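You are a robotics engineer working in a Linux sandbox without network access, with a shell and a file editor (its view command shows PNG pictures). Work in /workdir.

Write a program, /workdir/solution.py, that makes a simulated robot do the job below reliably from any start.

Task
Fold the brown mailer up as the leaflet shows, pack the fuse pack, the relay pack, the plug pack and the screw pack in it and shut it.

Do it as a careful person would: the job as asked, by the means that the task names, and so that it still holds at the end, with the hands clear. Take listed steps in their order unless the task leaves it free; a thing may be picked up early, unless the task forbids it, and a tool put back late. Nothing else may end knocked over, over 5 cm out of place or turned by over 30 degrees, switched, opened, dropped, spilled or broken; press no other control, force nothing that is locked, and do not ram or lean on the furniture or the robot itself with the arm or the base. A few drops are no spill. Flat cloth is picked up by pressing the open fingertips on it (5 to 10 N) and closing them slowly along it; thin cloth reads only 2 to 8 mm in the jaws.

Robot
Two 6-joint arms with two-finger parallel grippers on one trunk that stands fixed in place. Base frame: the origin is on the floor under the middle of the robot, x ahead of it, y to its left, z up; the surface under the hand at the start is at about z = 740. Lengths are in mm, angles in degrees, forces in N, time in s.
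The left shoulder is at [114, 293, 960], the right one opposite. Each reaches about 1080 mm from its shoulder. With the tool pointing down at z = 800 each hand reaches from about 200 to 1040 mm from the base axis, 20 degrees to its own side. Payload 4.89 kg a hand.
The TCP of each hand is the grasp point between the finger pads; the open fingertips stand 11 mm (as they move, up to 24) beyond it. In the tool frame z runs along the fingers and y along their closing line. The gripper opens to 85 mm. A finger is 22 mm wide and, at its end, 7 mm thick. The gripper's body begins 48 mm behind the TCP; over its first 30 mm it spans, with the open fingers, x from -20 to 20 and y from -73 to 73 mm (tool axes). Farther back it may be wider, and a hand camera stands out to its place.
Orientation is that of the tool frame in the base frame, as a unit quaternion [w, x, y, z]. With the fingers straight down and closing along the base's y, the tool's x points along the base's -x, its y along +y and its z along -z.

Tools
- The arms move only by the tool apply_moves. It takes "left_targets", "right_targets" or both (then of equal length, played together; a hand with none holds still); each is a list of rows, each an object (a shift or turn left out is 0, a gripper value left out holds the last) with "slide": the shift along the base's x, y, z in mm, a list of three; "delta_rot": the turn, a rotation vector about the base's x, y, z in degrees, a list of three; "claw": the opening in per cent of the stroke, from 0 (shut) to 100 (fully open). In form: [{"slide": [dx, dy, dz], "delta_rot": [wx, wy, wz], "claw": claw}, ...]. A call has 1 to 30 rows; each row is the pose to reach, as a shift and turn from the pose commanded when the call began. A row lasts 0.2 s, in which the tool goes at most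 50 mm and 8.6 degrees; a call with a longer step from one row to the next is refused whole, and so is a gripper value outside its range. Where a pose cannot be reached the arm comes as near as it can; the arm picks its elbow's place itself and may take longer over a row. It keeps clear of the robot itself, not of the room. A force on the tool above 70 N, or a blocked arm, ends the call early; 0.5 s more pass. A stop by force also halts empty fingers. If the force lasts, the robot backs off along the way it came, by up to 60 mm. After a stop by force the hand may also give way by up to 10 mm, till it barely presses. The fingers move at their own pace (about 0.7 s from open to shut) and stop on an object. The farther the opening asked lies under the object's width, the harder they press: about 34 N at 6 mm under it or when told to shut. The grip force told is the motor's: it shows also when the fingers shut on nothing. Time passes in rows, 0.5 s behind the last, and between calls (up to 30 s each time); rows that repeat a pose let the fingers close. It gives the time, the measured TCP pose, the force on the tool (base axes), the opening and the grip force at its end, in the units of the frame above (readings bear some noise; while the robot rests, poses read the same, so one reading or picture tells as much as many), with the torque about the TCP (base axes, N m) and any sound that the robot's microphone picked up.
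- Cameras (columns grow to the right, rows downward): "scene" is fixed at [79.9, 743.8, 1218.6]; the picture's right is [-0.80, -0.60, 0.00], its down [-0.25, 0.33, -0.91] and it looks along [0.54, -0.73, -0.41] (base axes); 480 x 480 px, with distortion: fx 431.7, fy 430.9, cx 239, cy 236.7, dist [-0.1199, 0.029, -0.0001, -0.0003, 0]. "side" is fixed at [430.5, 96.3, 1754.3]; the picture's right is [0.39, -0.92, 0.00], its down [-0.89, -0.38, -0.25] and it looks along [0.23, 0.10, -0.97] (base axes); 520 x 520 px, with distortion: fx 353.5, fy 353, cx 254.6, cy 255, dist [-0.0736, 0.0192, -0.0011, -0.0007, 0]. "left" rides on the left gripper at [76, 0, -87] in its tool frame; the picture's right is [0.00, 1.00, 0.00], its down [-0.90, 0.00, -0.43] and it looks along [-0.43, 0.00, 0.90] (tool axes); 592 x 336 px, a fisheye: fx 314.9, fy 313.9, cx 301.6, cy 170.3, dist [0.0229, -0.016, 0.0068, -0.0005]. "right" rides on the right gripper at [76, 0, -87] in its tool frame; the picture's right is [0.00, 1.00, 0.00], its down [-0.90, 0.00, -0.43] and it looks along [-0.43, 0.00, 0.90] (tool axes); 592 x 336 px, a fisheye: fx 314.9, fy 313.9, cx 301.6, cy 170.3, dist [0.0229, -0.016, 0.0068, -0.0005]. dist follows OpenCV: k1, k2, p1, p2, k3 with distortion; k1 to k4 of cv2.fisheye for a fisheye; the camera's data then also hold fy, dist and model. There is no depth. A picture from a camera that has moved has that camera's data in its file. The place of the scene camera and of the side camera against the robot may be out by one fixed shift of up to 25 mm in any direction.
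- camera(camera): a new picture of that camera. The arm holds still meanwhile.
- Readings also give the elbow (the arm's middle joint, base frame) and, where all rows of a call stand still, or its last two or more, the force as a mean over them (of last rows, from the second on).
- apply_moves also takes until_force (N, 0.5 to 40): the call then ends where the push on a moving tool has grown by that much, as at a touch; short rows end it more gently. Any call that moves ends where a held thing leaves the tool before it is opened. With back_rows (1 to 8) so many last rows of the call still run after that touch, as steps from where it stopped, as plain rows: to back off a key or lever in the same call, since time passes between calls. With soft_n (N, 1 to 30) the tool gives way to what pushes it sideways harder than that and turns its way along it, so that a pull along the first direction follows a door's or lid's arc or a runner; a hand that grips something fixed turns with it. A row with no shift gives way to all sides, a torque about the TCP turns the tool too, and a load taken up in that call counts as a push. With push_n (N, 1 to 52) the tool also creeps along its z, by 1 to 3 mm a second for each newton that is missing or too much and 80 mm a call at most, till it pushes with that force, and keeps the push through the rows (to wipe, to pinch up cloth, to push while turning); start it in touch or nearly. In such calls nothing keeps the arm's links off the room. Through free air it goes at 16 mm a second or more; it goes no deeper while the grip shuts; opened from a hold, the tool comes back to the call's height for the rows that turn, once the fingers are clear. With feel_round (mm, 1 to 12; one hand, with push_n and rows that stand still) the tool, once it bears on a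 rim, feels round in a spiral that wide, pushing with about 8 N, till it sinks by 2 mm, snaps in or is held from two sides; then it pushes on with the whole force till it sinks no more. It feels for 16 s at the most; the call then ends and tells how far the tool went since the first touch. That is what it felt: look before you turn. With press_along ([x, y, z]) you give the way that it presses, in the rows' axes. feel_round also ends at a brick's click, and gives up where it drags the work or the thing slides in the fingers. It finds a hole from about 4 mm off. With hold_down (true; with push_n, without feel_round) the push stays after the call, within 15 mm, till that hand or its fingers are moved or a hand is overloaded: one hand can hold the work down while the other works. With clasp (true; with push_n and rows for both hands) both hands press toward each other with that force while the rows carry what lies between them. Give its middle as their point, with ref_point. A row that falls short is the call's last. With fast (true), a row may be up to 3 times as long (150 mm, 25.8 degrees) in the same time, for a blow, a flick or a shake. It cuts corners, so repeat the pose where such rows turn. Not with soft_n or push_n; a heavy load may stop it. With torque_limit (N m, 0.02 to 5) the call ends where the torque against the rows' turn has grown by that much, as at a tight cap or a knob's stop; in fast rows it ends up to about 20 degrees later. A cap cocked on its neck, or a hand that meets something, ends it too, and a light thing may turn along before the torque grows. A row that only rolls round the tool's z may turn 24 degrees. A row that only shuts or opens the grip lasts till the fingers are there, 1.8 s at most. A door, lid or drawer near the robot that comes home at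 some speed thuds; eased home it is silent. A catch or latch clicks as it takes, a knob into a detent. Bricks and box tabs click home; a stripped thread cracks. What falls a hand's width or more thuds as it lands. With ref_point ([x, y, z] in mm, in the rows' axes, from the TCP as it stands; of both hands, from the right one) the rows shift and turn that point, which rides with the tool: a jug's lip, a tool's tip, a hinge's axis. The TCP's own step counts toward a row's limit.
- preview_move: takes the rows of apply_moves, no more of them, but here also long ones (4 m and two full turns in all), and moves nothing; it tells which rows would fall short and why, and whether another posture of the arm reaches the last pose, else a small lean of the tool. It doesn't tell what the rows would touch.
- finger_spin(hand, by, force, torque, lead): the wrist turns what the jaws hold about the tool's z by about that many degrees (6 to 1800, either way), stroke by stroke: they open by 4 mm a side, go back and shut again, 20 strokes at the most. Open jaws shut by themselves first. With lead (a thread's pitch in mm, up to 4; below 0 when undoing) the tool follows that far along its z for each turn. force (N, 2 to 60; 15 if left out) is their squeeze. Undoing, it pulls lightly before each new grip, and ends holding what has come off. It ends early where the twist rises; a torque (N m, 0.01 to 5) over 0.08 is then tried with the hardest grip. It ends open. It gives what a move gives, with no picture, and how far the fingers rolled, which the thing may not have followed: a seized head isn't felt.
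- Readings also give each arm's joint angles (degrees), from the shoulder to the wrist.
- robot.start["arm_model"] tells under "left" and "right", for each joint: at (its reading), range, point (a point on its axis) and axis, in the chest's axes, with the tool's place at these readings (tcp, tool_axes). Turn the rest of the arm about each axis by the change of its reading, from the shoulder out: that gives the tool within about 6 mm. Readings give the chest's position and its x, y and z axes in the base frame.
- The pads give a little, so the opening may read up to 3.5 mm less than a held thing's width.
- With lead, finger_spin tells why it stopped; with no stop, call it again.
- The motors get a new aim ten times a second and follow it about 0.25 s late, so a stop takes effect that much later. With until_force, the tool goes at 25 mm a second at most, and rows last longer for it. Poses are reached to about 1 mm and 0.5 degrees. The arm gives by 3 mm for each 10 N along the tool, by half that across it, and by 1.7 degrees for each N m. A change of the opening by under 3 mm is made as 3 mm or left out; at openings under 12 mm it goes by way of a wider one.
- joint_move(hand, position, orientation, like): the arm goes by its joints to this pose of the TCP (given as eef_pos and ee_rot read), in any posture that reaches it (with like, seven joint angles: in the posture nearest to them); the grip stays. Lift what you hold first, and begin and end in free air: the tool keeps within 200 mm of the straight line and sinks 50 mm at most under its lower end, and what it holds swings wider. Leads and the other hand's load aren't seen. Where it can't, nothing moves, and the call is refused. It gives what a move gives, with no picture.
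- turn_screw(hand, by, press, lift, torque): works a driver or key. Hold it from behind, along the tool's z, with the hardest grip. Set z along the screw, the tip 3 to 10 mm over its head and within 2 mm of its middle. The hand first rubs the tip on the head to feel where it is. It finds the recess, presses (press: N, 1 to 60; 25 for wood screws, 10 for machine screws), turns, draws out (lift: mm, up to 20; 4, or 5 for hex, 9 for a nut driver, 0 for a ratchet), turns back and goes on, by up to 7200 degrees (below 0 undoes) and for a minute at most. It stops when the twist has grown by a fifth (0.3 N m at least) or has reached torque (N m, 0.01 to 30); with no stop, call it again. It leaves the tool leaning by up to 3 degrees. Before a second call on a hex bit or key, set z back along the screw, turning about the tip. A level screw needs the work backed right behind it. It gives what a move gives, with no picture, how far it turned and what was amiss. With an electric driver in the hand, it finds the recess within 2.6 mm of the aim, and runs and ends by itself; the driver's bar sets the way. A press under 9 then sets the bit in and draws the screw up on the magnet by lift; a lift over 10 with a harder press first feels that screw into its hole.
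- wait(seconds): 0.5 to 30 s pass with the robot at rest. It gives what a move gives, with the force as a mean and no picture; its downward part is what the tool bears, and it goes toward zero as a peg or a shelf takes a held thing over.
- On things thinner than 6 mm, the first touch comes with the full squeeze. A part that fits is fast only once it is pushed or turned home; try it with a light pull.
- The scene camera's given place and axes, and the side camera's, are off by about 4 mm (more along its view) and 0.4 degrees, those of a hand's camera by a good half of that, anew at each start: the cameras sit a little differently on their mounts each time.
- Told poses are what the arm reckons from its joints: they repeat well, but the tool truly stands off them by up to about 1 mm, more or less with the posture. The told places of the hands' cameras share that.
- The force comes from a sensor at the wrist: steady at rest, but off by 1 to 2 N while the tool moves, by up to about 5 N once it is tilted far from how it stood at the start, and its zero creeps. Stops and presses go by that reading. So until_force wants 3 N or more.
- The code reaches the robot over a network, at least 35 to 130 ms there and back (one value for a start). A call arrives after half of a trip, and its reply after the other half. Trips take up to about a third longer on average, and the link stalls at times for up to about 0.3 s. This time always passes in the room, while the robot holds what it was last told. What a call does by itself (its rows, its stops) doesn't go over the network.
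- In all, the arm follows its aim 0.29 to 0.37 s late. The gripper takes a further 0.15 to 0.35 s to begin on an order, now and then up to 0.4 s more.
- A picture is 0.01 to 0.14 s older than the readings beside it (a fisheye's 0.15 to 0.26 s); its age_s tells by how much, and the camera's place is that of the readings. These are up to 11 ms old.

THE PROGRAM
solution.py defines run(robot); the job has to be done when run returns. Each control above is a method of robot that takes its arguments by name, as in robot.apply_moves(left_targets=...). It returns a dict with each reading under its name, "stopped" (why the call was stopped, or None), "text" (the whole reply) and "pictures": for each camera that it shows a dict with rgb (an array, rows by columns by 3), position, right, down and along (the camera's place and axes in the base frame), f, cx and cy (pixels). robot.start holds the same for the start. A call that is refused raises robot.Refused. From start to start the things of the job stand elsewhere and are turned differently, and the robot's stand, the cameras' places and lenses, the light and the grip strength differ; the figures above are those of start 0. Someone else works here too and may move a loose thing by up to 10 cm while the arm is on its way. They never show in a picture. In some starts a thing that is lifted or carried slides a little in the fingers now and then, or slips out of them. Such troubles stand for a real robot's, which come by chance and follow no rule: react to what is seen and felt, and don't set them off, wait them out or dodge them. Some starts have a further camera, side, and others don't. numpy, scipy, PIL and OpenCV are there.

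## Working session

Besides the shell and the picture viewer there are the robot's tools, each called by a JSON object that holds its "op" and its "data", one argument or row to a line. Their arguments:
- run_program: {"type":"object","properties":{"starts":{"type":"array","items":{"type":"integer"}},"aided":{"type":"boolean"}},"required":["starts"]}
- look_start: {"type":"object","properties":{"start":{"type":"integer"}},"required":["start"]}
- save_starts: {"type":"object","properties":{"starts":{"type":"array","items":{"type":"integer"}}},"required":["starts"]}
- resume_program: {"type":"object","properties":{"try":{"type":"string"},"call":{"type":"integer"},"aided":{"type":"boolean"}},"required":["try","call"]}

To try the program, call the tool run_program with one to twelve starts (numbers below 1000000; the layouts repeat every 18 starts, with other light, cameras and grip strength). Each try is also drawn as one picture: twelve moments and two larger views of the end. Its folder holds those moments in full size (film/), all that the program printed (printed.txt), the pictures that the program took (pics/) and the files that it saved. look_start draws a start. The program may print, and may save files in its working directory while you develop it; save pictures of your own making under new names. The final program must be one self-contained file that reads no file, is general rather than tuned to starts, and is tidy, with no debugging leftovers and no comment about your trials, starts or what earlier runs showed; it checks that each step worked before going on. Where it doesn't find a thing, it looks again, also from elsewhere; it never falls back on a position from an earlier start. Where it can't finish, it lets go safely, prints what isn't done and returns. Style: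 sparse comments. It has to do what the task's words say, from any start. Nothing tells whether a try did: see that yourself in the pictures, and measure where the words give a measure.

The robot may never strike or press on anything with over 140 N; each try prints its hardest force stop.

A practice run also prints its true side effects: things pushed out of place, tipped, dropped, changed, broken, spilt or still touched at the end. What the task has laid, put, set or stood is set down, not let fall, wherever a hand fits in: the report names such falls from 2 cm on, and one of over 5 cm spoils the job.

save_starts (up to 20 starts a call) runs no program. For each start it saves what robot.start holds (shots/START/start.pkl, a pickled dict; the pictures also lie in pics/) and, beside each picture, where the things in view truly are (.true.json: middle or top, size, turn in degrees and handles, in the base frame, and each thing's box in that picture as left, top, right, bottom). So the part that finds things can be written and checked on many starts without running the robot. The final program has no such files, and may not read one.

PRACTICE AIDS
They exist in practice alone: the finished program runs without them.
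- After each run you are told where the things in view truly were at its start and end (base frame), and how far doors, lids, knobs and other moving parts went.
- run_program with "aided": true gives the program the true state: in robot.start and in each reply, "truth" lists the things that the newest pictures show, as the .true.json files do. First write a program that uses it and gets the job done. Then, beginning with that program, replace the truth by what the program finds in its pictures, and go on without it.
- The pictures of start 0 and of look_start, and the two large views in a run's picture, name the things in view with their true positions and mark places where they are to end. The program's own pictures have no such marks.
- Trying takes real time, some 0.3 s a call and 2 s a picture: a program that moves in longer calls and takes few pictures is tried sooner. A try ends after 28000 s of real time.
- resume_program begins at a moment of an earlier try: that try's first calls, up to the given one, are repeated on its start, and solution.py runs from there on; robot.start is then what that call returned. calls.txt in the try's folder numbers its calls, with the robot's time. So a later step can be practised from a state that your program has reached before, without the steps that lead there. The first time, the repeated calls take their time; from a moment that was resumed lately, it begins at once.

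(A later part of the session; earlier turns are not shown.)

```bash
cd /workdir; cat dev/base.py; cat dev/model.py
```

```text
"""Fold a roll-end mailer from its flat blank, pack four packs in it and shut it. Units: mm, degrees, N."""
import re

import cv2
import numpy as np
from scipy.optimize import least_squares
from scipy.spatial.transform import Rotation

HANDS = ('left', 'right')
HAND = {-1: 'left', 1: 'right'}
SIDE = {-1: 'L', 1: 'R'}
STROKE = 85.2
TABLE_GUESS = 740


class Stuck(Exception):
    """A step cannot be done."""


class Blocked(Stuck):
    """A move was stopped or fell short."""


class Slipped(Stuck):
    """A carried thing left the fingers."""


def V(*a):
    return np.array(a, float)


def unit(v):
    return np.asarray(v, float) / np.linalg.norm(v)


def sin(a):
    return np.sin(np.radians(a))


def cos(a):
    return np.cos(np.radians(a))


def wrap(a, period=360):
    return (a + period / 2) % period - period / 2


def steps(a, b, most):
    return np.linspace(a, b, int(np.ceil(abs(b - a) / most)) + 1)


def turned(vector):
    return Rotation.from_rotvec(np.radians(vector)).as_matrix()


def turn_of(R):
    return np.degrees(Rotation.from_matrix(R).as_rotvec())


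def Rx(a):
    return turned((a, 0, 0))


def Ry(a):
    return turned((0, a, 0))


def Rz(a):
    return turned((0, 0, a))


UP = V(0, 0, 1)
DOWN = np.diag([-1., 1., -1.])


def tip_len(gap):
    """How far the fingertips stand beyond the TCP."""
    return np.sqrt(57.5 ** 2 - (37 - (STROKE - min(gap, STROKE)) / 2) ** 2) - 33


class Frame:
    def __init__(self, origin, yaw):
        self.o, self.yaw, self.M = np.array(origin, float), yaw, Rz(yaw)

    def P(self, *p):
        return self.o + self.M @ np.ravel(p)

    def inv(self, p):
        return (p - self.o) @ self.M


class Arms:
    """Moves both hands through absolute poses, each a (place, rotation, gap); None keeps a part as it is."""

    def __init__(self, robot):
        self.robot, self.last = robot, robot.start
        self.p, self.R = {}, {}
        self.heard = ''
        for h in HANDS:
            self.sync(h)

    def sync(self, h):
        self.p[h], self.R[h] = self.pos(h), self.rot(h)

    def pos(self, h):
        return V(*self.last[h + '_eef_pos'])

    def rot(self, h):
        return Rotation.from_quat(np.roll(self.last[h + '_ee_rot'], -1)).as_matrix()

    def gap(self, h):
        return self.last[h + '_finger_gap']

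    def force(self, h):
        return V(*self.last[h + '_contact_force'])

    def tips(self, h):
        return self.pos(h) + self.rot(h)[:, 2] * tip_len(self.gap(h))

    def rows(self, ways, step, hold):
        now = {h: (self.p[h], self.R[h]) for h in ways}
        rows = {h: [] for h in ways}
        for i in range(max(map(len, ways.values()))):
            legs = {}
            for h, way in ways.items():
                p, R, gap = way[min(i, len(way) - 1)]
                p0, R0 = now[h]
                now[h] = (p0 if p is None else p, R0 if R is None else R)
                legs[h] = (p0, R0, now[h][0] - p0, turn_of(now[h][1] @ R0.T), gap)
            n = max(1, *(int(np.ceil(max(np.linalg.norm(d) / step, np.linalg.norm(w) / 8) - 1e-6)) for _, _, d, w, _ in legs.values()))
            for h, (p0, R0, d, w, gap) in legs.items():
                rows[h] += [(p0 + d * k / n, turned(w * k / n) @ R0, gap) for k in range(1, n + 1)]
        return {h: r + r[-1:] * hold for h, r in rows.items()}

    def row(self, h, p, R, gap):
        row = {'slide': (p - self.p[h]).tolist(), 'delta_rot': turn_of(R @ self.R[h].T).tolist()}
        if gap is not None:
            row['claw'] = float(np.clip(gap / STROKE * 100, 0, 100))
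        return row

    def move(self, ways, step=40, hold=0, carrying=False, **options):
        """Play the hands' lists of poses together. Tells whether a touch that was asked for ended the move."""
        rows = self.rows(ways, step, hold)
        for k in range(0, len(next(iter(rows.values()))), 30):
            part = {h: r[k:k + 30] for h, r in rows.items()}
            self.last = self.robot.apply_moves(**{h + '_targets': [self.row(h, *pose) for pose in part[h]] for h in part}, **options)
            self.heard += ' '.join(re.findall('heard:.*', self.last['text']))
            stopped = self.last['stopped']
            for h in part:
                self.p[h], self.R[h] = part[h][-1][:2]
                if stopped or 'push_n' in options:
                    self.sync(h)
            if stopped and 'held thing left' in stopped:
                if carrying:
                    raise Slipped('a pack slipped out of the fingers')
                done = k + int(re.search(r'row (\d+)', stopped).group(1)) - 1
                return self.move({h: r[done:] for h, r in rows.items()}, 48, **options)
            if stopped and 'until_force' in options:
                return True
            if stopped or any(np.linalg.norm(self.pos(h) - self.p[h]) > 22 for h in part):
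                raise Blocked(stopped or 'a hand fell short of its aim')
        return False

    def follow(self, h, way, **options):
        return self.move({h: way}, **options)

    def go(self, h, p=None, R=None, gap=None, **options):
        return self.move({h: [(p, R, gap)]}, **options)

# The blank, in its own frame: u along the floor, v toward the lid, z up from the table.
CARD = 2.6
MID = CARD / 2
SIDE_U, WALL_V, EAR_U, WING_U = 93.2, 54.0, 89.6, 82.0
HEIGHT, LID_LEN, FLAP_LEN = 59.1, 104.8, 54.0
TOP_U, INNER_U, END_U, TAB_U = 152.5, 159.2, 216.3, 218.9
LID_V = WALL_V + HEIGHT
FLAP_V = LID_V + LID_LEN

def _mirror(half):
    return half + [(-u, v) for u, v in half[::-1]]

def _die_line():
    """name: (parent, point on the crease, crease axis, outline)"""
    d = {'floor': (None, None, None, _mirror([(SIDE_U, -WALL_V), (SIDE_U, WALL_V)])),
         'front': ('floor', (0, -WALL_V), (-1, 0), _mirror([(3.8, -103.6), (7.2, -105.8), (9.5, -109.2), (10.3, -LID_V), (EAR_U, -LID_V), (EAR_U, -WALL_V)])),
         'back': ('floor', (0, WALL_V), (1, 0), _mirror([(EAR_U, WALL_V), (EAR_U, LID_V)])),
         'lid': ('back', (0, LID_V), (1, 0), _mirror([(WING_U, LID_V), (WING_U, FLAP_V)])),
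         'flap': ('lid', (0, FLAP_V), (1, 0), _mirror([(77.5, FLAP_V), (77.5, 252), (76, 259.5), (71.5, 266), (65, 270.5), (57.5, 272)]))}
    ear = [(EAR_U, 56.5), (135.3, 56.5), (139.7, 60), (139.7, 96), (114, 110), (EAR_U, 111.5)]
    wing = [(WING_U, 115.5), (90, 116.5), (99.8, 121.5), (109.5, 129.6), (119.4, 140.5), (126.4, 150.3), (132, 161), (132, 195), (WING_U, 211.5)]
    inner = [(INNER_U, 51.6), (END_U, 48.5), (END_U, 38), (TAB_U, 37), (TAB_U, 20), (END_U, 19)]
    for s, k in ((-1, 'L'), (1, 'R')):
        def put(name, parent, u, outline):
            d[name + k] = (parent, (s * u, 0), (0, -s), [(s * a, b) for a, b in outline])
        put('fear', 'front', EAR_U, [(a, -b) for a, b in ear])
        put('bear', 'back', EAR_U, ear)
        put('wing', 'lid', WING_U, wing)
        put('outer', 'floor', SIDE_U, [(SIDE_U, -55), (TOP_U, -55), (TOP_U, 55), (SIDE_U, 55)])
        put('top', 'outer' + k, TOP_U, [(TOP_U, -52), (INNER_U, -52), (INNER_U, 52), (TOP_U, 52)])
        put('inner', 'top' + k, INNER_U, [(u, -v) for u, v in inner] + inner[::-1])
    return d

DIE = _die_line()

def placements(angles):
    """name: (R, t) that carry a panel from the flat blank to its folded place."""
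    out = {}
    for name, (parent, point, axis, _) in DIE.items():
        if parent is None:
            out[name] = (np.eye(3), np.zeros(3))
            continue
        Rp, tp = out[parent]
        R = turned(V(*axis, 0) * angles.get(name, 0))
        c = V(*point, MID)
        out[name] = (Rp @ R, Rp @ (c - R @ c) + tp)
    return out

PACK_HEIGHT = 17
# name: length, width, range of hue
PACKS = {'fuse': (60, 40, (-20, 16)), 'relay': (56, 36, (202, 235)), 'plug': (58, 38, (110, 158)), 'screw': (52, 34, (44, 70))}
```

```bash
cd /workdir; cat dev/paths.py
```

```text
# Hand poses in the blank's frame. UPRIGHT: fingers down, closing along u, camera toward the front wall.
UPRIGHT = np.array([[0, -1, 0], [-1, 0, 0], [0, 0, -1.]])

def lean(side=0, front=0, turn=0):
    return Rx(front) @ Ry(side) @ Rz(turn) @ UPRIGHT

def corners(gap, fingers=(-1, 1)):
    """Fingertip corners in the tool frame, from the middle of the tips."""
    h = gap / 2
    return np.array([(x * w, f * y, z) for f in fingers for x in (-1, 1) for w, y, z in ((11, h, 0), (11, h + 6.5, 0), (10, h + 12, -6))])

def against(point, normal, R, gap=0):
    """Where the middle of the tips is when they touch a plane from the side of its normal."""
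    return np.asarray(point, float) - normal * (corners(gap) @ R.T @ normal).min()

def finger_on(point, normal, R, finger):
    """Where one finger's inner tip edge is when its nearest corners touch a plane at a point."""
    k = corners(0, (finger,)) @ R.T
    low = (k @ normal).min()
    near = k[k @ normal < low + 1.5].mean(0)
    return point - near + normal * (near @ normal - low)

def at(B, tip, R, gap=0):
    return (B.P(tip) - B.M @ R[:, 2] * tip_len(gap), B.M @ R, gap)

def back_off(pose, by):
    return (pose[0] - pose[1][:, 2] * by, pose[1], pose[2])

def shifted(pose, by):
    return (pose[0] + by, pose[1], pose[2])

def above(pose, z):
    return shifted(pose, UP * max(0, z - pose[0][2]))

def press_pose(B, u, v, R, gap=0, z=CARD):
    return at(B, against((u, v, z), UP, R, gap), R, gap)

def scoop_pose(E, length, a, finger, yaw, roll, depth=0, gap=40, turn=0, x=None, front=0):
    """One finger's narrow side on the free edge of a panel that stands at angle a.
    E lies on the crease with y toward the floor; the edge meets the finger `depth` above its tip."""
    R = Rx(front) @ Rz(yaw) @ Ry(roll)
    side = finger * (gap / 2 + 6)
    x = side if x is None else x
    if a <= 90:
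        edge = V(x, -length * cos(a) - MID * sin(a), length * sin(a)) - R @ V(0, 0, depth)
    else:
        r = length - depth
        edge = V(x, -r * cos(a) - MID * sin(a), r * sin(a) - MID * cos(a) + MID * min(1, (a - 90) / 20))
    return at(E, edge - R @ V(side, 11, 0), R @ lean(turn=turn), gap)

def back_wall_pose(B, a, s=1):
    k = np.interp(a, [100, 135], [0, 1])
    r = 47
    u = s * (66 - 36 * k)
    R = Rx(np.clip(a - 90, -32, 0)) @ Ry(s * (50 - 45 * k)) @ Rx(np.interp(a, [90, 115, 150], [-19, -24, -5])) @ UPRIGHT
    n = V(0, sin(a), -cos(a))
    c = V(u, WALL_V + r * cos(a), MID + r * sin(a)) + MID * n
    k = corners(0) @ R.T
    k = k[k @ n < (k @ n).min() + 3].mean(0)
    return at(B, against(c - k + n * (k @ n), n, R), R)

def wall_pose(B, w, a, u, R, inside, r=45):
    """Shut fingertips on one face of the front (w = -1) or back wall when it stands at angle a."""
    n = V(0, w * sin(a), -cos(a)) * (-1 if inside else 1)
    return at(B, against(V(u, w * (WALL_V + r * cos(a)), MID + r * sin(a)) + MID * n, n, R), R)

def ear_pose(B, s, w, a, hinge, r, z, side, front):
    R = Rz(s * w * np.interp(a, [-55, 15], [35, 0])) @ lean(side * s, np.interp(a, [40, 100], [0, front]))
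    n = V(s * sin(a), w * cos(a), 0)
    c = V(s * (hinge + r * cos(a)), w * (WALL_V - r * sin(a)), z) + MID * n
    return at(B, against(c, n, R), R)

def roll_pose(B, s, outer, bend, gap=56, v=-16):
    """The inner finger on the side's last panel, the outer finger behind the outer wall."""
    way = lambda a: V(s * cos(a), 0, sin(a))
    a = outer + bend
    r = np.interp(bend, [160, 180], [41, 27])
    n = V(s * sin(a), 0, -cos(a))
    crease = V(s * SIDE_U, v, MID) + HEIGHT * way(outer)
    c = crease + (INNER_U - TOP_U) * way(outer + min(90, bend * .7)) + r * way(a) + MID * n
    tilt = np.interp(a, [40, 100, 180, 220, 248, 252, 270], [58, 30, 18, 0, -18, -18, 0])
    R = lean(s * tilt)
    pad = finger_on(c, n, R, s)
    if bend > 80:
        wide = (SIDE_U + MID - s * pad[0]) / cos(tilt) if tilt > 0 else (pad - crease) @ R[:, 1] * s + MID
        gap = min(gap, wide + np.interp(bend, [85, 120, 150, 165], [6, .7, .7, -1]))
    return at(B, pad - s * R[:, 1] * gap / 2, R, gap)

def lid_frame(lid):
    """Along the lid from its crease, and out of its outer face."""
    return V(0, -sin(lid), cos(lid)), V(0, cos(lid), sin(lid))

LID_HINGE = V(0, WALL_V, MID + HEIGHT)

def flap_pinch_pose(B, s, flap, gap, depth=30, u=0):
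    hinge = LID_HINGE + V(u, 0, LID_LEN)
    return at(B, hinge + lid_frame(flap)[0] * (FLAP_LEN - depth), lean(0, flap, 90 * s), gap)

def corner_pose(B, s, lid, flap, u=0, r=34):
    """One fingertip on the flap, the other on the lid, both from outside."""
    along, out = lid_frame(lid)
    hinge = LID_HINGE + V(u, 0, 0) + along * LID_LEN
    down, n = lid_frame(lid + flap)
    R = lean(0, np.interp(lid, [0, 65], [-12, 30]), 90 * s)
    pad = finger_on(hinge + down * r + n * MID, n, R, s)
    across = -s * R[:, 1]
    gap = ((hinge - pad) @ out + MID) / (across @ out) + np.interp(flap, [85, 110], [5, 0])
    return at(B, pad + across * gap / 2, R, gap)

def lid_pose(B, s, lid, gap, u=0, r=70):
    """The rear fingertip on the lid."""
    along, out = lid_frame(lid)
    R = lean(0, np.interp(lid, [65, 90], [30, 8]), 90 * s)
    pad = LID_HINGE + V(u, 0, 0) + along * r + out * MID
    return at(B, pad + s * R[:, 1] * gap / 2, R, gap)

EYE = V(76, 0, -87)

def eye_pose(target, distance, turn=0, tilt=0, gap=85):
    """The hand camera at a distance from a point that shows clear of the fingers."""
    R = Rz(turn) @ Ry(tilt) @ DOWN
    return (np.asarray(target, float) - R @ (EYE + distance * V(-sin(16), 0, cos(16))), R, gap)

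def watch_pose(B, s, out=0):
    """The camera out over one side of the box, from where walls, ears and wings stand against the table."""
    return at(B, (s * (135 + out), 0, 165), lean(s * 8, 0, s * 80), 30)

def notch_pose(B, s, z, out=0):
    """Shut fingertips in the notch between a back ear and a wing of the flat blank."""
    return at(B, (s * (120 + out), 119.5 + out / 5, z), lean(0, 0, s * 90))

def pack_pose(middle, yaw, height, gap):
    """The fingers beside a pack, their tips a little over its underside; the hand leans toward its camera."""
    return at(Frame(middle - UP * height / 2, yaw - 90), (0, 0, max(6.5, height - 18)), lean(0, 13), gap)

# Pairs of views: (point ahead and out to the hand's side), distance, turn, tilt.
SURVEY = (((560, 250), 520, 0, 5), ((720, 270), 470, 75, 12), ((720, 100), 430, -75, -10))
WIDER_SURVEY = (((800, 200), 460, 0, -5), ((800, 450), 460, 0, -5), ((520, 480), 460, 0, 10))
CLOSE_SURVEY = (((50, 170), 360, 0, 0), ((50, 150), 340, 75, 34), ((50, 90), 320, -75, -12))
```

```bash
cd /workdir; cat dev/see.py
```

```text
def gripper_parts(gap):
    t, h = tip_len(gap), gap / 2
    box = lambda xs, ys, zs: [(x, y, z) for x in xs for y in ys for z in zs]
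    parts = []
    for f in (-1, 1):
        parts.append(box((-11, 11), (f * h, f * (h + 13)), (t - 45, t)))
        parts.append(box((-20, 20), (f * h, f * (h + 32)), (t - 40, t - 58)) + box((-20, 20), (0, f * 70), (-62, -86)))
    return [np.array(p, float) for p in parts + [box((-55, 45), (-45, 45), (-75, -300)), box((40, 100), (-15, 15), (-80, -120))]]

class View:
    """One picture of a hand camera. fix: the camera's true shift and turn on its mount."""

    def __init__(self, pic, hand, grippers, fix):
        self.hand, self.pic, self.fix = hand, pic, fix
        self.place = np.array(pic['position'], float)
        self.axes = np.column_stack([pic['right'], pic['down'], pic['along']]).astype(float)
        rgb = cv2.GaussianBlur(np.asarray(pic['rgb'], np.float32), (0, 0), .6)
        self.size = rgb.shape[:2]
        self.hue, self.sat, self.val = cv2.split(cv2.cvtColor(rgb / 255, cv2.COLOR_RGB2HSV))
        self.warm = (rgb[..., 0] - rgb[..., 2]) / (rgb.sum(-1) + 30)
        self.rgb = rgb
        self.card = (self.warm > .04) & (self.hue > 18) & (self.hue < 70) & (self.val > .15)
        hidden = np.zeros(self.size, np.uint8)
        for h, (p, R, gap) in grippers.items():
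            for part in gripper_parts(gap)[:4 if h == hand else None]:
                part = ((part[:, None] * 3 + part) / 4).reshape(-1, 3) @ R.T + p
                part = part[(part - self.place) @ self.axes[:, 2] > 5]
                if len(part) > 2:
                    cv2.fillConvexPoly(hidden, cv2.convexHull(self.project(part).round().astype(np.int32)), 1)
        self.seen = cv2.dilate(hidden, np.ones((11, 11), np.uint8)) == 0

    def pose(self):
        return self.place + self.axes @ self.fix[:3], self.axes @ turned(self.fix[3:])

    def project(self, points):
        place, axes = self.pose()
        x, y, z = np.moveaxis((points - place) @ axes, -1, 0)
        r = np.hypot(x, y) + 1e-9
        t = np.minimum(np.arctan2(r, z), 1.5)
        k = t * np.polyval([*self.pic['dist'][3::-1], 1], t * t) / r
        return np.stack([x * k * self.pic['f'] + self.pic['cx'], y * k * self.pic['fy'] + self.pic['cy']], -1)

    def on_plane(self, pixels, z):
        K = np.array([[self.pic['f'], 0, self.pic['cx']], [0, self.pic['fy'], self.pic['cy']], [0, 0, 1.]])
        flat = cv2.fisheye.undistortPoints(np.asarray(pixels, float).reshape(-1, 1, 2), K, np.array(self.pic['dist'][:4], float))[:, 0]
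        place, axes = self.pose()
        rays = np.c_[flat, np.ones(len(flat))] @ axes.T
        return place + rays * ((z - place[2]) / np.minimum(rays[:, 2], -1e-3))[:, None]

    def sample(self, image, pixels, outside=0):
        at = np.asarray(pixels, np.float32)
        return cv2.remap(image.astype(np.float32), at[..., 0], at[..., 1], cv2.INTER_LINEAR, borderValue=outside)

def _rims():
    out = {}
    for name, (*_, outline) in DIE.items():
        points, ways = [], []
        for a, b in zip(np.array(outline, float), np.roll(outline, -1, 0)):
            n = int(np.ceil(np.linalg.norm(b - a) / 5))
            points += [V(*(a + (b - a) * (k + .5) / n), MID) for k in range(n)]
            ways += [V(*unit(b - a), 0)] * n
        out[name] = np.array(points), np.array(ways)
    return out

RIMS = _rims()
RIM_ENDS = np.cumsum([len(p) for p, _ in RIMS.values()])[:-1]

def rim(B, angles):
    """Points along all panel edges in the base frame, with the edges' directions and the panels' normals."""
    parts = [(RIMS[n][0] @ R.T + t, RIMS[n][1] @ R.T, np.tile(R[:, 2], (len(RIMS[n][0]), 1))) for n, (R, t) in placements(angles).items()]
    points, ways, normals = (np.vstack(x) @ B.M.T for x in zip(*parts))
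    return points + B.o, ways, normals

def silhouette(size, points, normals, project):
    mask = np.zeros(size, np.uint8)
    for face in (-MID, 0, MID):
        for outline in np.split(np.round(project(points + face * normals) * 8).astype(np.int32), RIM_ENDS):
            cv2.fillPoly(mask, [outline], 1, shift=3)
    return mask

def search_mailer(views, B, angles, yaws, cell=5):
    """The place and yaw at which the mailer's shadow on the table best matches the card that is seen."""
    xs, ys, half = np.arange(-100, 1500, cell), np.arange(-900, 900, cell), 400 // cell
    grid = np.stack([*np.meshgrid(xs, ys), np.full((len(ys), len(xs)), B.o[2])], -1)
    evidence = [v.sample((v.card * 2. - 1) * v.seen, v.project(grid)) for v in views]
    best = (-np.inf, B)
    for yaw in yaws:
        points, _, normals = rim(Frame(B.o, yaw), angles)
        score = 0
        for v, seen in zip(views, evidence):
            eye = v.pose()[0]
            shadow = lambda P: (eye + (P - eye) * ((eye[2] - B.o[2]) / np.maximum(eye[2] - P[:, 2:], 40)) - B.o)[:, :2] / cell + half
            shape = silhouette((2 * half + 1,) * 2, points, normals, shadow)
            score = score + cv2.matchTemplate(seen, 2. * shape.astype(np.float32) - cv2.dilate(shape, np.ones((7, 7), np.uint8)), cv2.TM_CCORR)
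        j, i = np.unravel_index(score.argmax(), score.shape)
        if score[j, i] > best[0]:
            best = (score[j, i], Frame((xs[i + half], ys[j + half], B.o[2]), yaw))
    return best[1]

def mismatch(views, B, angles):
    """The share of the mailer's expected area in which the pictures disagree."""
    points, _, normals = rim(B, angles)
    wrong = area = 0
    for v in views:
        shape = silhouette(v.size, points, normals, v.project) > 0
        wrong += np.count_nonzero(shape & ~v.card & v.seen) - np.count_nonzero(shape & v.card & v.seen)
        area += np.count_nonzero(v.card & v.seen)
    return 1 + wrong / max(area, 1)

def edge_matches(v, B, angles, reach):
    """Rim points on the silhouette, each with its face, its outward direction and the edge seen nearest to it."""
    points, ways, normals = rim(B, angles)
    shape = silhouette(v.size, points, normals, v.project)
    mid = v.project(points)
    way = v.project(points + ways) - mid
    long = np.linalg.norm(way, axis=1)
    across = way[:, ::-1] * (1, -1) / (long[:, None] + 1e-9)
    index = np.tile(np.arange(len(points)), 2)
    across = np.vstack([across, -across])
    face = MID * np.sign(((v.project(points + normals) - mid)[index] * across).sum(1))
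    start = v.project(points[index] + face[:, None] * normals[index])
    line = lambda ts: start[:, None] + across[:, None] * np.asarray(ts)[:, None]
    keep = (v.sample(shape, line([2, 4, 7])) < .5).all(1) & (v.sample(shape, line([-.7]))[:, 0] > .5) & (long[index] > .15)
    keep &= (v.sample(v.seen, line([-4, 0, 4])) > .9).all(1)
    index, across, face, start = index[keep], across[keep], face[keep], start[keep]
    if not len(index):
        return index, face, across, start, 0
    ts = np.arange(-reach - 3, reach + 3.1, .5)
    warm, card = v.sample(v.warm, line(ts)), v.sample(v.card, line(ts))
    drop = np.where((card[:, :-12] > .5) & (card[:, 12:] < .5), warm[:, 3:-9] - warm[:, 9:-3], 0)
    k = (drop * (1 - .4 * abs(ts[6:-6]) / reach)).argmax(1)
    rows = np.arange(len(k))[:, None]
    near = k[:, None] + np.arange(13)
    fall = np.maximum(-np.diff(warm[rows, near], axis=1), 0) ** 2
    shift = (fall * (ts[near][:, 1:] - .25)).sum(1) / (fall.sum(1) + 1e-12)
    found = drop[rows[:, 0], k] > .03
    return index[found], face[found], across[found], (start + across * shift[:, None])[found], len(index)

def fit_mailer(views, B, angles, free=(), calibrate=False, slack=6):
    """Refine the mailer's place, the free angles and, if asked, the camera mounts on the silhouette's edges.
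    Returns the frame, the angles, the share of the silhouette that fits and the place's spread in mm."""
    fixes = list({v.hand: v.fix for v in views}.values()) if calibrate else []
    x = np.r_[B.o[:2], B.yaw, 0, [angles.get(n, 0) for n in free], np.ravel(fixes)]
    prior = x.copy()
    sigma = np.r_[slack, slack, slack / 2, .4, [8] * len(free), [2.5, 2.5, 2.5, .25, .25, .25] * len(fixes)]
    def state(x):
        for k, fix in enumerate(fixes):
            fix[:] = x[4 + len(free) + 6 * k:][:6]
        return Frame((*x[:2], B.o[2]), x[2]), {**angles, **dict(zip(free, x[4:]))}
    for reach in (16, 12, 8, 5, 3, 3):
        matches = [edge_matches(v, *state(x), reach) for v in views]
        def misses(x):
            points, _, normals = rim(*state(x))
            return np.concatenate([((v.project(points[i] + face[:, None] * normals[i]) - at) * across).sum(1) + x[3]
                                   for v, (i, face, across, at, _) in zip(views, matches)])
        r = misses(x)
        J = np.column_stack([(misses(x + d) - r) / .05 for d in np.eye(len(x)) * .05])
        move = np.zeros(len(x))
        for _ in range(4):
            weight = .3 / (1 + ((r + J @ move) / (reach / 4)) ** 2) ** 2
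            H = J.T @ (J * weight[:, None]) + np.diag(sigma ** -2)
            move = -np.linalg.solve(H, J.T @ (weight * r) + (x - prior) / sigma ** 2)
        x = x + move
    r = misses(x)
    spread = np.sqrt(np.diag(np.linalg.inv(H)))
    share = np.count_nonzero(abs(r) < 1.5) / max(1, sum(m[4] for m in matches))
    INFO.update(r=r, x=x, spread=spread, matches=matches)
    return *state(x), share, np.linalg.norm(spread[:3] * (1, 1, 2))

class Pack:
    """A pack as seen: middle, yaw of its longer level side, and its size along that, across it and upward."""

    def __init__(self, name, place, yaw, size, miss):
        self.name, self.place, self.yaw, self.size, self.miss = name, place, yaw, size, miss

def pack_blobs(v, name, mailer):
    low, high = PACKS[name][2]
    mask = ((v.hue - low) % 360 < high - low) & (v.sat > .3) & (v.val > .12)
    if name == 'screw':
        card = (mailer > 0) & v.card & v.seen
        usual = np.median(v.warm[card]) if card.any() else .13
        mask &= (cv2.dilate(mailer, np.ones((9, 9), np.uint8)) == 0) | (v.warm > usual + .07) & (v.hue > 46)
    mask = cv2.morphologyEx(mask.astype(np.uint8), cv2.MORPH_CLOSE, np.ones((5, 5), np.uint8))
    for contour in cv2.findContours(mask, cv2.RETR_EXTERNAL, cv2.CHAIN_APPROX_NONE)[0]:
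        hull = cv2.convexHull(contour)
        whole = v.sample(v.seen, contour.transpose(1, 0, 2) + .01).mean() > .97 and (contour > 0).all()
        if cv2.contourArea(hull) > 120 and whole:
            yield hull[:, 0].astype(float)

def find_pack(views, name, B, angles, levels=(0,)):
    """The best match of a block, lying on any face at one of the levels, with a patch of the pack's colour."""
    length, width, _ = PACKS[name]
    ways = np.array([(cos(a), sin(a)) for a in range(0, 360, 10)])
    cube = np.array([(x, y, z) for x in (-.5, .5) for y in (-.5, .5) for z in (-.5, .5)])
    lies = {(length, width, PACK_HEIGHT): 1, (length, PACK_HEIGHT, width): 1.6, (width, PACK_HEIGHT, length): 1.8}
    points, _, normals = rim(B, angles)
    best = None
    for v in views:
        for hull in pack_blobs(v, name, silhouette(v.size, points, normals, v.project)):
            extent = (hull @ ways.T).max(0) + .3
            for level in levels:
                flat = v.on_plane(hull, B.o[2] + level + PACK_HEIGHT / 2)
                middle, sides, turn = cv2.minAreaRect(flat[:, :2].astype(np.float32))
                if not (35 < max(sides) < 130 and 250 < middle[0] < 1150 and abs(middle[1]) < 750):
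                    continue
                pixel = np.linalg.norm(flat.mean(0) - v.place) / v.pic['f']
                for size, doubt in lies.items():
                    z = B.o[2] + level + size[2] / 2
                    misses = lambda x: (v.project(cube * size @ Rz(x[2]).T + V(*x[:2], z)) @ ways.T).max(0) - extent + x[3]
                    fit = min((least_squares(misses, [*middle, turn + t, 0], bounds=([-np.inf] * 3 + [-1.2], [np.inf] * 3 + [1.2]), max_nfev=15) for t in (0, 90)), key=lambda f: f.cost)
                    miss = (np.sqrt(np.mean(fit.fun ** 2)) + .3) * pixel * doubt
                    if miss < 3.5 and (best is None or miss < best.miss):
                        best = Pack(name, V(*fit.x[:2], z), fit.x[2], size, miss)
    return best

def find_limits(views, B):
    """The x of the table's front edge and of the leaflet's foot, each None if it is not seen."""
    cell = 4
    xs, ys = np.arange(200, 1300, cell), np.arange(-480, 480, cell)
    grid = np.stack([*np.meshgrid(xs, ys), np.full((len(ys), len(xs)), B.o[2])], -1)
    points, _, normals = rim(B, {})
    steps, feet = [], []
    for v in views:
        pixels = v.project(grid)
        mailer = cv2.dilate(silhouette(v.size, points, normals, v.project), np.ones((11, 11), np.uint8)) > 0
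        free = v.sample(v.seen & ~mailer, pixels) > .9
        colour = np.log(v.sample(v.rgb, pixels) + 20)
        step = np.linalg.norm(colour[:, 4:] - colour[:, :-4], axis=-1) + 2 * abs(np.diff(colour[:, 4:] - colour[:, :-4], axis=-1)).sum(-1)
        steps.append(np.where(free[:, 4:] & free[:, :-4], step, np.nan))
        table = np.median(v.val[v.seen & ~mailer])
        white = (v.sample((v.val > min(.92, table * 1.3)) & (v.sat < .17), pixels) > .5) & free & (xs > B.P(0, 80, 0)[0])
        joined = cv2.morphologyEx(white.astype(np.uint8), cv2.MORPH_CLOSE, np.ones((5, 5), np.uint8))
        feet += [xs[x] for x, _, w, h, area in cv2.connectedComponentsWithStats(joined)[2][1:] if h * cell > 120 and area * cell ** 2 > 5000]
    steps = np.vstack(steps)
    strength = [np.median(c[c >= 0]) if np.count_nonzero(c >= 0) > 80 and x < B.P(0, 55, 0)[0] else 0 for x, c in zip(xs[2:], steps.T)]
    INFO.update(strength=np.array(strength), feet=feet)
    edges = [k for k in range(3, len(strength) - 3) if strength[k] > .3 and strength[k] == max(strength[k - 3:k + 4])]
    return xs[2 + edges[-1]] if edges else None, min(feet, default=None)
INFO = {}
```

```bash
cd /workdir; cat dev/job.py; cat dev/dbg.py
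```

```text
PIVOT = V(0, 45, 0)
OUTLINE = np.vstack([points for points, _ in RIMS.values()])
UPRIGHT_PARTS = ('back', 'front', 'lid', 'flap')


class Bench:
    """What is known of the things on the table, and the means to look at them and to handle the packs."""

    def __init__(self, robot):
        self.A = Arms(robot)
        self.fix = {h: np.zeros(6) for h in HANDS}
        self.B = Frame((650, 0, TABLE_GUESS), -90)
        self.angles = {}
        self.packs = {}
        self.edge = self.foot = self.carried = None

    def snap(self, *hands):
        A = self.A
        grippers = {h: (A.pos(h), A.rot(h), A.gap(h)) for h in HANDS}
        return [View(A.robot.camera(camera=h)['pictures'][h], h, grippers, self.fix[h]) for h in hands]

    def rise(self, hands, height):
        A = self.A
        ways = {h: [above((A.p[h], None, None), self.B.o[2] + height)] for h in hands if A.p[h][2] < self.B.o[2] + height - 5}
        if ways:
            A.move(ways)

    def views_from(self, plan, x=0, y=0):
        views = []
        for (ahead, out), distance, turn, tilt in plan:
            self.A.move({h: [eye_pose((x + ahead, y + s * out, self.B.o[2]), distance, s * turn, tilt)] for h, s in zip(HANDS, (1, -1))})
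            views += self.snap(*HANDS)
        return views

    def locate(self, views, yaws=None, **options):
        """Fit the mailer where it is believed to be and, failing that, search the table for it."""
        angles = self.angles
        for search in (False, True)[yaws is not None:]:
            B = search_mailer(views, self.B, angles, self.B.yaw + np.arange(-50, 51, 5) if yaws is None else yaws) if search else self.B
            B, found, share, spread = fit_mailer(views, B, angles, **options)
            self.note(f'fit search={search} share {share:.2f} spread {spread:.1f}', B, found)
            if share > .6 and spread < 2:
                self.B, self.angles = B, found
                return True
        return False

    def survey(self):
        """Find the blank, the packs, the table's front edge and the leaflet, and gauge the table's height."""
        views = []
        for plan in (SURVEY, WIDER_SURVEY):
            views += self.views_from(plan)
            if self.locate(views, range(-180, 180, 5), calibrate=True):
                self.packs = {name: find_pack(views, name, self.B, {}) for name in PACKS}
                self.edge, self.foot = find_limits(views, self.B)
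                if all(self.packs.values()) and self.edge and self.foot:
                    break
        else:
            raise Stuck('the blank, a pack, the leaflet or the edge of the table was not found')
        self.note(f'limits {self.edge} {self.foot}')
        middle = self.B.P(0, 60, 0)
        h = HANDS[int(middle[1] < 0)]
        self.A.follow(h, [at(Frame(middle, -90), (0, 0, z), UPRIGHT) for z in (120, 22)], hold=1)
        if not self.touch(h, -UP, 40):
            raise Stuck('the table was not felt')
        self.B.o[2] = self.A.tips(h)[2] - CARD
        self.note(f'table {self.B.o[2]:.1f}')
        self.stand_by(h)

    def touch(self, h, way, reach, force=5, **options):
        return self.A.go(h, self.A.p[h] + way * reach, until_force=force, step=2.5, **options)

    def stand_by(self, *hands):
        self.rise(hands, 200)
        self.A.move({h: [(V(560, 330 if h == 'left' else -330, self.B.o[2] + 240), DOWN, None)] for h in hands})

    def hunt(self, name):
        """Look over the whole table for a pack that is not where it was."""
        for plan in (SURVEY, WIDER_SURVEY):
            self.rise(HANDS, 260)
            views = self.views_from(plan)
            pack = find_pack(views, name, self.B, self.angles)
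            if pack:
                self.packs[name] = pack
                self.stand_by(*HANDS)
                return
        raise Stuck(f'the {name} pack was not found')

    def grasp(self, name):
        """Take a pack by its width, looking again on the way down. Returns the hand."""
        A = self.A
        for _ in range(6):
            pack = self.packs[name]
            h = HANDS[int(pack.place[1] < self.B.o[1])]
            self.rise([h], 110)
            for height, leeway in ((120, 25), (34, 6)):
                yaw = wrap(pack.yaw, 180)
                pose = pack_pose(pack.place, yaw, pack.size[2], pack.size[1] + 18)
                A.follow(h, [shifted(pose, UP * height)])
                seen = find_pack(self.snap(h), name, self.B, self.angles)
                self.note(f'{name} at {height}', seen)
                if not seen:
                    break
                moved = np.linalg.norm(seen.place - pack.place) + abs(wrap(seen.yaw - pack.yaw, 180))
                pack = self.packs[name] = seen
                if moved > leeway:
                    break
            else:
                pack.yaw = yaw + wrap(pack.yaw - yaw, 180)
                pose = pack_pose(pack.place, pack.yaw, pack.size[2], pack.size[1] + 18)
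                A.follow(h, [shifted(pose, UP * 22)])
                if not A.follow(h, [pose], until_force=8, step=5):
                    A.go(h, gap=pack.size[1] - 8)
                    self.note('grasped')
                    if abs(A.gap(h) - pack.size[1] + 1) < 4:
                        self.carried = h
                        return h
                A.go(h, gap=pack.size[1] + 20)
            if not seen:
                self.hunt(name)
        raise Stuck(f'the {name} pack could not be grasped')

    def carry(self, h, pack, way):
        try:
            self.A.follow(h, way, step=30, carrying=True)
            if self.A.gap(h) < pack.size[1] - 5:
                raise Slipped('a pack slipped out of the fingers')
        except Slipped:
            self.carried = None
            raise

    def set_down(self, h, width):
        """Lower the held pack till it bears, and let it go. Returns the TCP's height at that."""
        A = self.A
        self.touch(h, -UP, 32, 6)
        height = A.pos(h)[2]
        A.go(h, gap=width + 6)
        self.carried = None
        return height

    def route(self, goal):
        """The next stroke toward the goal as frames of the blank, clear of the leaflet; a stroke turns it by up to 95 degrees."""
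        B = self.B
        turn = wrap(goal.yaw - B.yaw)
        last = abs(turn) <= 95
        yaws = steps(B.yaw, B.yaw + (turn if last else turn - np.sign(turn) * 87), 4)
        reach = max(((OUTLINE - PIVOT) @ Rz(a)[0]).max() for a in yaws)
        start, end = B.P(PIVOT), goal.P(PIVOT)
        spot = V(min(end[0], self.foot - 14 - reach), *end[1:])
        line = lambda a, b: np.linspace(a, b, int(np.linalg.norm(b - a) / 10) + 2)
        corner = V(min(start[0], spot[0]), *start[1:])
        way = [(p, B.yaw) for p in [*line(start, corner), *line(corner, spot)]] + [(spot, a) for a in yaws]
        way += [(p, yaws[-1]) for p in line(spot, end)] if last else []
        return [Frame(p - Rz(a) @ PIVOT, a) for p, a in way]

    def work_place(self):
        """Where the arms can reach every crease: ahead of the robot, the lid away from it."""
        x = min(635, self.foot - FLAP_V - FLAP_LEN - 20)
        if x < self.edge + WALL_V:
            raise Stuck('there is no room to fold between the edge of the table and the leaflet')
        return Frame((x, -10, self.B.o[2]), -90)

    def make_room(self, goal):
        """Move the packs out of the blank's way and the hands' way."""
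        frames = self.route(goal)
        if abs(wrap(frames[-1].yaw - goal.yaw)) > 1:
            frames += [Frame(frames[-1].P(PIVOT) - Rz(a) @ PIVOT, a) for a in range(0, 360, 10)]
        swept = np.vstack([OUTLINE[::3] @ F.M.T + F.o for F in frames + [goal]])[:, :2]
        def in_way(p, margin=0):
            u, v, _ = goal.inv(p)
            return abs(u) < 300 + margin and v < 190 + margin or np.linalg.norm(swept - p[:2], axis=1).min() < 58 + margin
        for _ in range(10):
            pack = min((p for p in self.packs.values() if in_way(p.place)), key=lambda p: -abs(p.place[1]), default=None)
            if not pack:
                return
            h = self.grasp(pack.name)
            pack = self.packs[pack.name]
            others = [p.place for p in self.packs.values() if p is not pack]
            spots = [V(x, y, pack.place[2]) for x in range(max(self.edge + 70, 480), 830, 20) for y in range(-490, 491, 20)]
            spots = [p for p in spots if not in_way(p, 25) and min(np.linalg.norm(p - q) for q in others) > 105]
            spot = min(spots, key=lambda p: np.linalg.norm(p - pack.place))
            end = pack_pose(spot, 0, pack.size[2], 0)[:2] + (None,)
            try:
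                self.carry(h, pack, [(self.A.p[h] + UP * 26, None, None), shifted(end, UP * 26), shifted(end, UP * 12)])
                self.set_down(h, pack.size[1] + 10)
                pack.place, pack.yaw = spot, 0
            except Slipped:
                self.A.go(h, gap=STROKE)
                self.hunt(pack.name)
            self.rise([h], 120)
            self.note('parked')
            if abs(self.A.p[h][1]) < 300:
                self.stand_by(h)
        raise Stuck('the packs could not be moved aside')

    def slide_blank(self, frames):
        """Cage the blank between two fingertips that stand in its notches, and take it along."""
        A, B = self.A, self.B
        left = -1 if sin((frames[0].yaw + frames[-1].yaw) / 2) < 0 else 1
        notch = dict(left=left, right=-left)
        self.rise(HANDS, 120)
        A.move({h: [notch_pose(B, s, 130, 40), notch_pose(B, s, 70, 20)] for h, s in notch.items()})
        if not self.locate(self.snap(*HANDS)) or np.linalg.norm(self.B.o - B.o) + 2 * abs(self.B.yaw - B.yaw) > 12:
            return
        B = self.B
        A.move({h: [notch_pose(B, s, 5, 16)] for h, s in notch.items()}, hold=1)
        z = {}
        for h in HANDS:
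            z[h] = .8 + (A.tips(h)[2] - B.o[2] if self.touch(h, -UP, 9) else 0)
            A.follow(h, [notch_pose(B, notch[h], z[h], 16)])
        self.note(f'caging {z}')
        A.move({h: [notch_pose(F, s, z[h]) for F in [B] + frames[1:]] for h, s in notch.items()}, step=11)
        self.B = frames[-1]
        self.note('slid')
        A.move({h: [notch_pose(self.B, s, z[h], 8), notch_pose(self.B, s, 120, 30)] for h, s in notch.items()})

    def bring_blank(self):
        for _ in range(8):
            goal = self.work_place()
            self.make_room(goal)
            x, y, _ = self.B.o - goal.o
            if -25 < x < 10 and abs(y) < 25 and abs(wrap(self.B.yaw - goal.yaw)) < 4 and self.B.o[0] > self.edge + WALL_V - 5:
                if self.locate(self.views_from(CLOSE_SURVEY, *goal.o[:2]), calibrate=True) and np.linalg.norm(self.B.o - goal.o) < 40:
                    self.B = Frame(self.B.o, wrap(self.B.yaw))
                    return
                continue
            self.slide_blank(self.route(goal))
            self.stand_by(*HANDS)
            if not self.locate(self.views_from(CLOSE_SURVEY[:1], *goal.o[:2])) and not self.locate(self.views_from(SURVEY), range(-180, 180, 5)):
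                raise Stuck('the blank was lost from sight')
        raise Stuck('the blank could not be brought before the robot')

import pickle, time as _time
np.set_printoptions(precision=1, suppress=True, linewidth=200)
def log(*a):
    with open('log.txt', 'a') as f: print(*a, file=f)
def short(n):
    w = n[13:].split()
    if w[0] in ('left', 'right'):
        return {'front ear': 'fear', 'back ear': 'bear', 'outer wall': 'outer', 'wall top': 'top', 'inner wall': 'inner', 'lid wing': 'wing'}[' '.join(w[1:])] + w[0][0].upper()
    return {'front': 'front', 'back': 'back', 'lid': 'lid', 'tuck': 'flap'}[w[0]]
class Spy:
    def __init__(s, robot):
        s.r, s.start, s.Refused, s.n, s.T, s.t = robot, robot.start, robot.Refused, 0, {}, 0
        s.keep(robot.start)
    def keep(s, r):
        s.t = r.get('t', s.t)
        for t in r.get('truth') or []: s.T[t['name']] = t
        return r
    def __getattr__(s, name):
        def call(**k):
            s.n += 1; r = s.keep(getattr(s.r, name)(**k))
            if r.get('stopped') and 'until_force' not in k: log('   STOP', s.n, r['stopped'][:150])
            return r
        return call
SEEN = {}
def note(self, tag, B=None, angles=None):
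    A = self.A; T = A.robot.T; s = ''; m = T.get('brown mailer')
    true = {short(n): t['now'] for n, t in T.items() if 'now' in t}
    if isinstance(B, Pack):
        q = T.get(B.name + ' pack')
        s += f" h{B.size[2]} m{B.miss:.1f} " + (f"err {B.place - q['centre']} {wrap(B.yaw - q['yaw'], 180):.0f}" if q else f'{B.place}')
    elif B is not None:
        s += f" err {(B.o - m['centre']) @ B.M + (0, 0, 1.3)} {wrap(B.yaw - m['yaw']):.1f}" if m else f' at {B.o} {B.yaw:.1f}'
        s += ''.join(f" {n}={a:.0f}" + (f"/{true[n]:.0f}" if n in true else '') for n, a in angles.items() if abs(a - SEEN.get('a' + n, 0)) >= 2 and not SEEN.update({'a' + n: a}) or abs(a - true.get(n, a)) > 4)
    else:
        B = self.B
        s += ''.join(f" {n}={a:.0f}" for n, a in sorted(true.items()) if abs(a - SEEN.get(n, 0)) >= 2 and not SEEN.update({n: a}))
        if m:
            d = B.inv(V(*m['centre']))
            if np.abs(d[:2]).max() > 1.6 or abs(wrap(m['yaw'] - B.yaw)) > 1 or m['tilt'] > 1: s += f" | box {d} {wrap(m['yaw'] - B.yaw):.0f} t{m['tilt']}"
        for h in HANDS:
            tip = A.tips(h)
            if np.abs(tip - SEEN.get(h, 0)).max() > 1.5: SEEN[h] = tip; s += f" | {h[0]} {B.inv(tip).round().astype(int)} F{(B.M.T @ A.force(h)).round().astype(int)} g{A.gap(h):.0f}"
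        if A.heard != SEEN.get('heard', ''): s += ' ' + A.heard[len(SEEN.get('heard', '')):]; SEEN['heard'] = A.heard
    log(f"[{A.robot.n + BASE[0]} {A.robot.t:.0f}s]", tag, s)
    if isinstance(A.robot, Spy): pickle.dump({k: v for k, v in self.__dict__.items() if k != 'A'} | dict(B=(self.B.o, self.B.yaw), packs={n: p and p.__dict__ for n, p in self.packs.items()}, cmd=(A.p, A.R)), open(f'st{A.robot.n + BASE[0]:03d}.pkl', 'wb'))
Bench.note = note
BASE = [0]
def restore(J, run, call):
    st = pickle.load(open(f'/workdir/runs/{run}/st{call:03d}.pkl', 'rb')); BASE[0] = call
    J.A.p, J.A.R = st.pop('cmd'); J.__dict__.update(st); J.B = Frame(*st['B']); J.packs = {n: p and Pack(**p) for n, p in st['packs'].items()}
```

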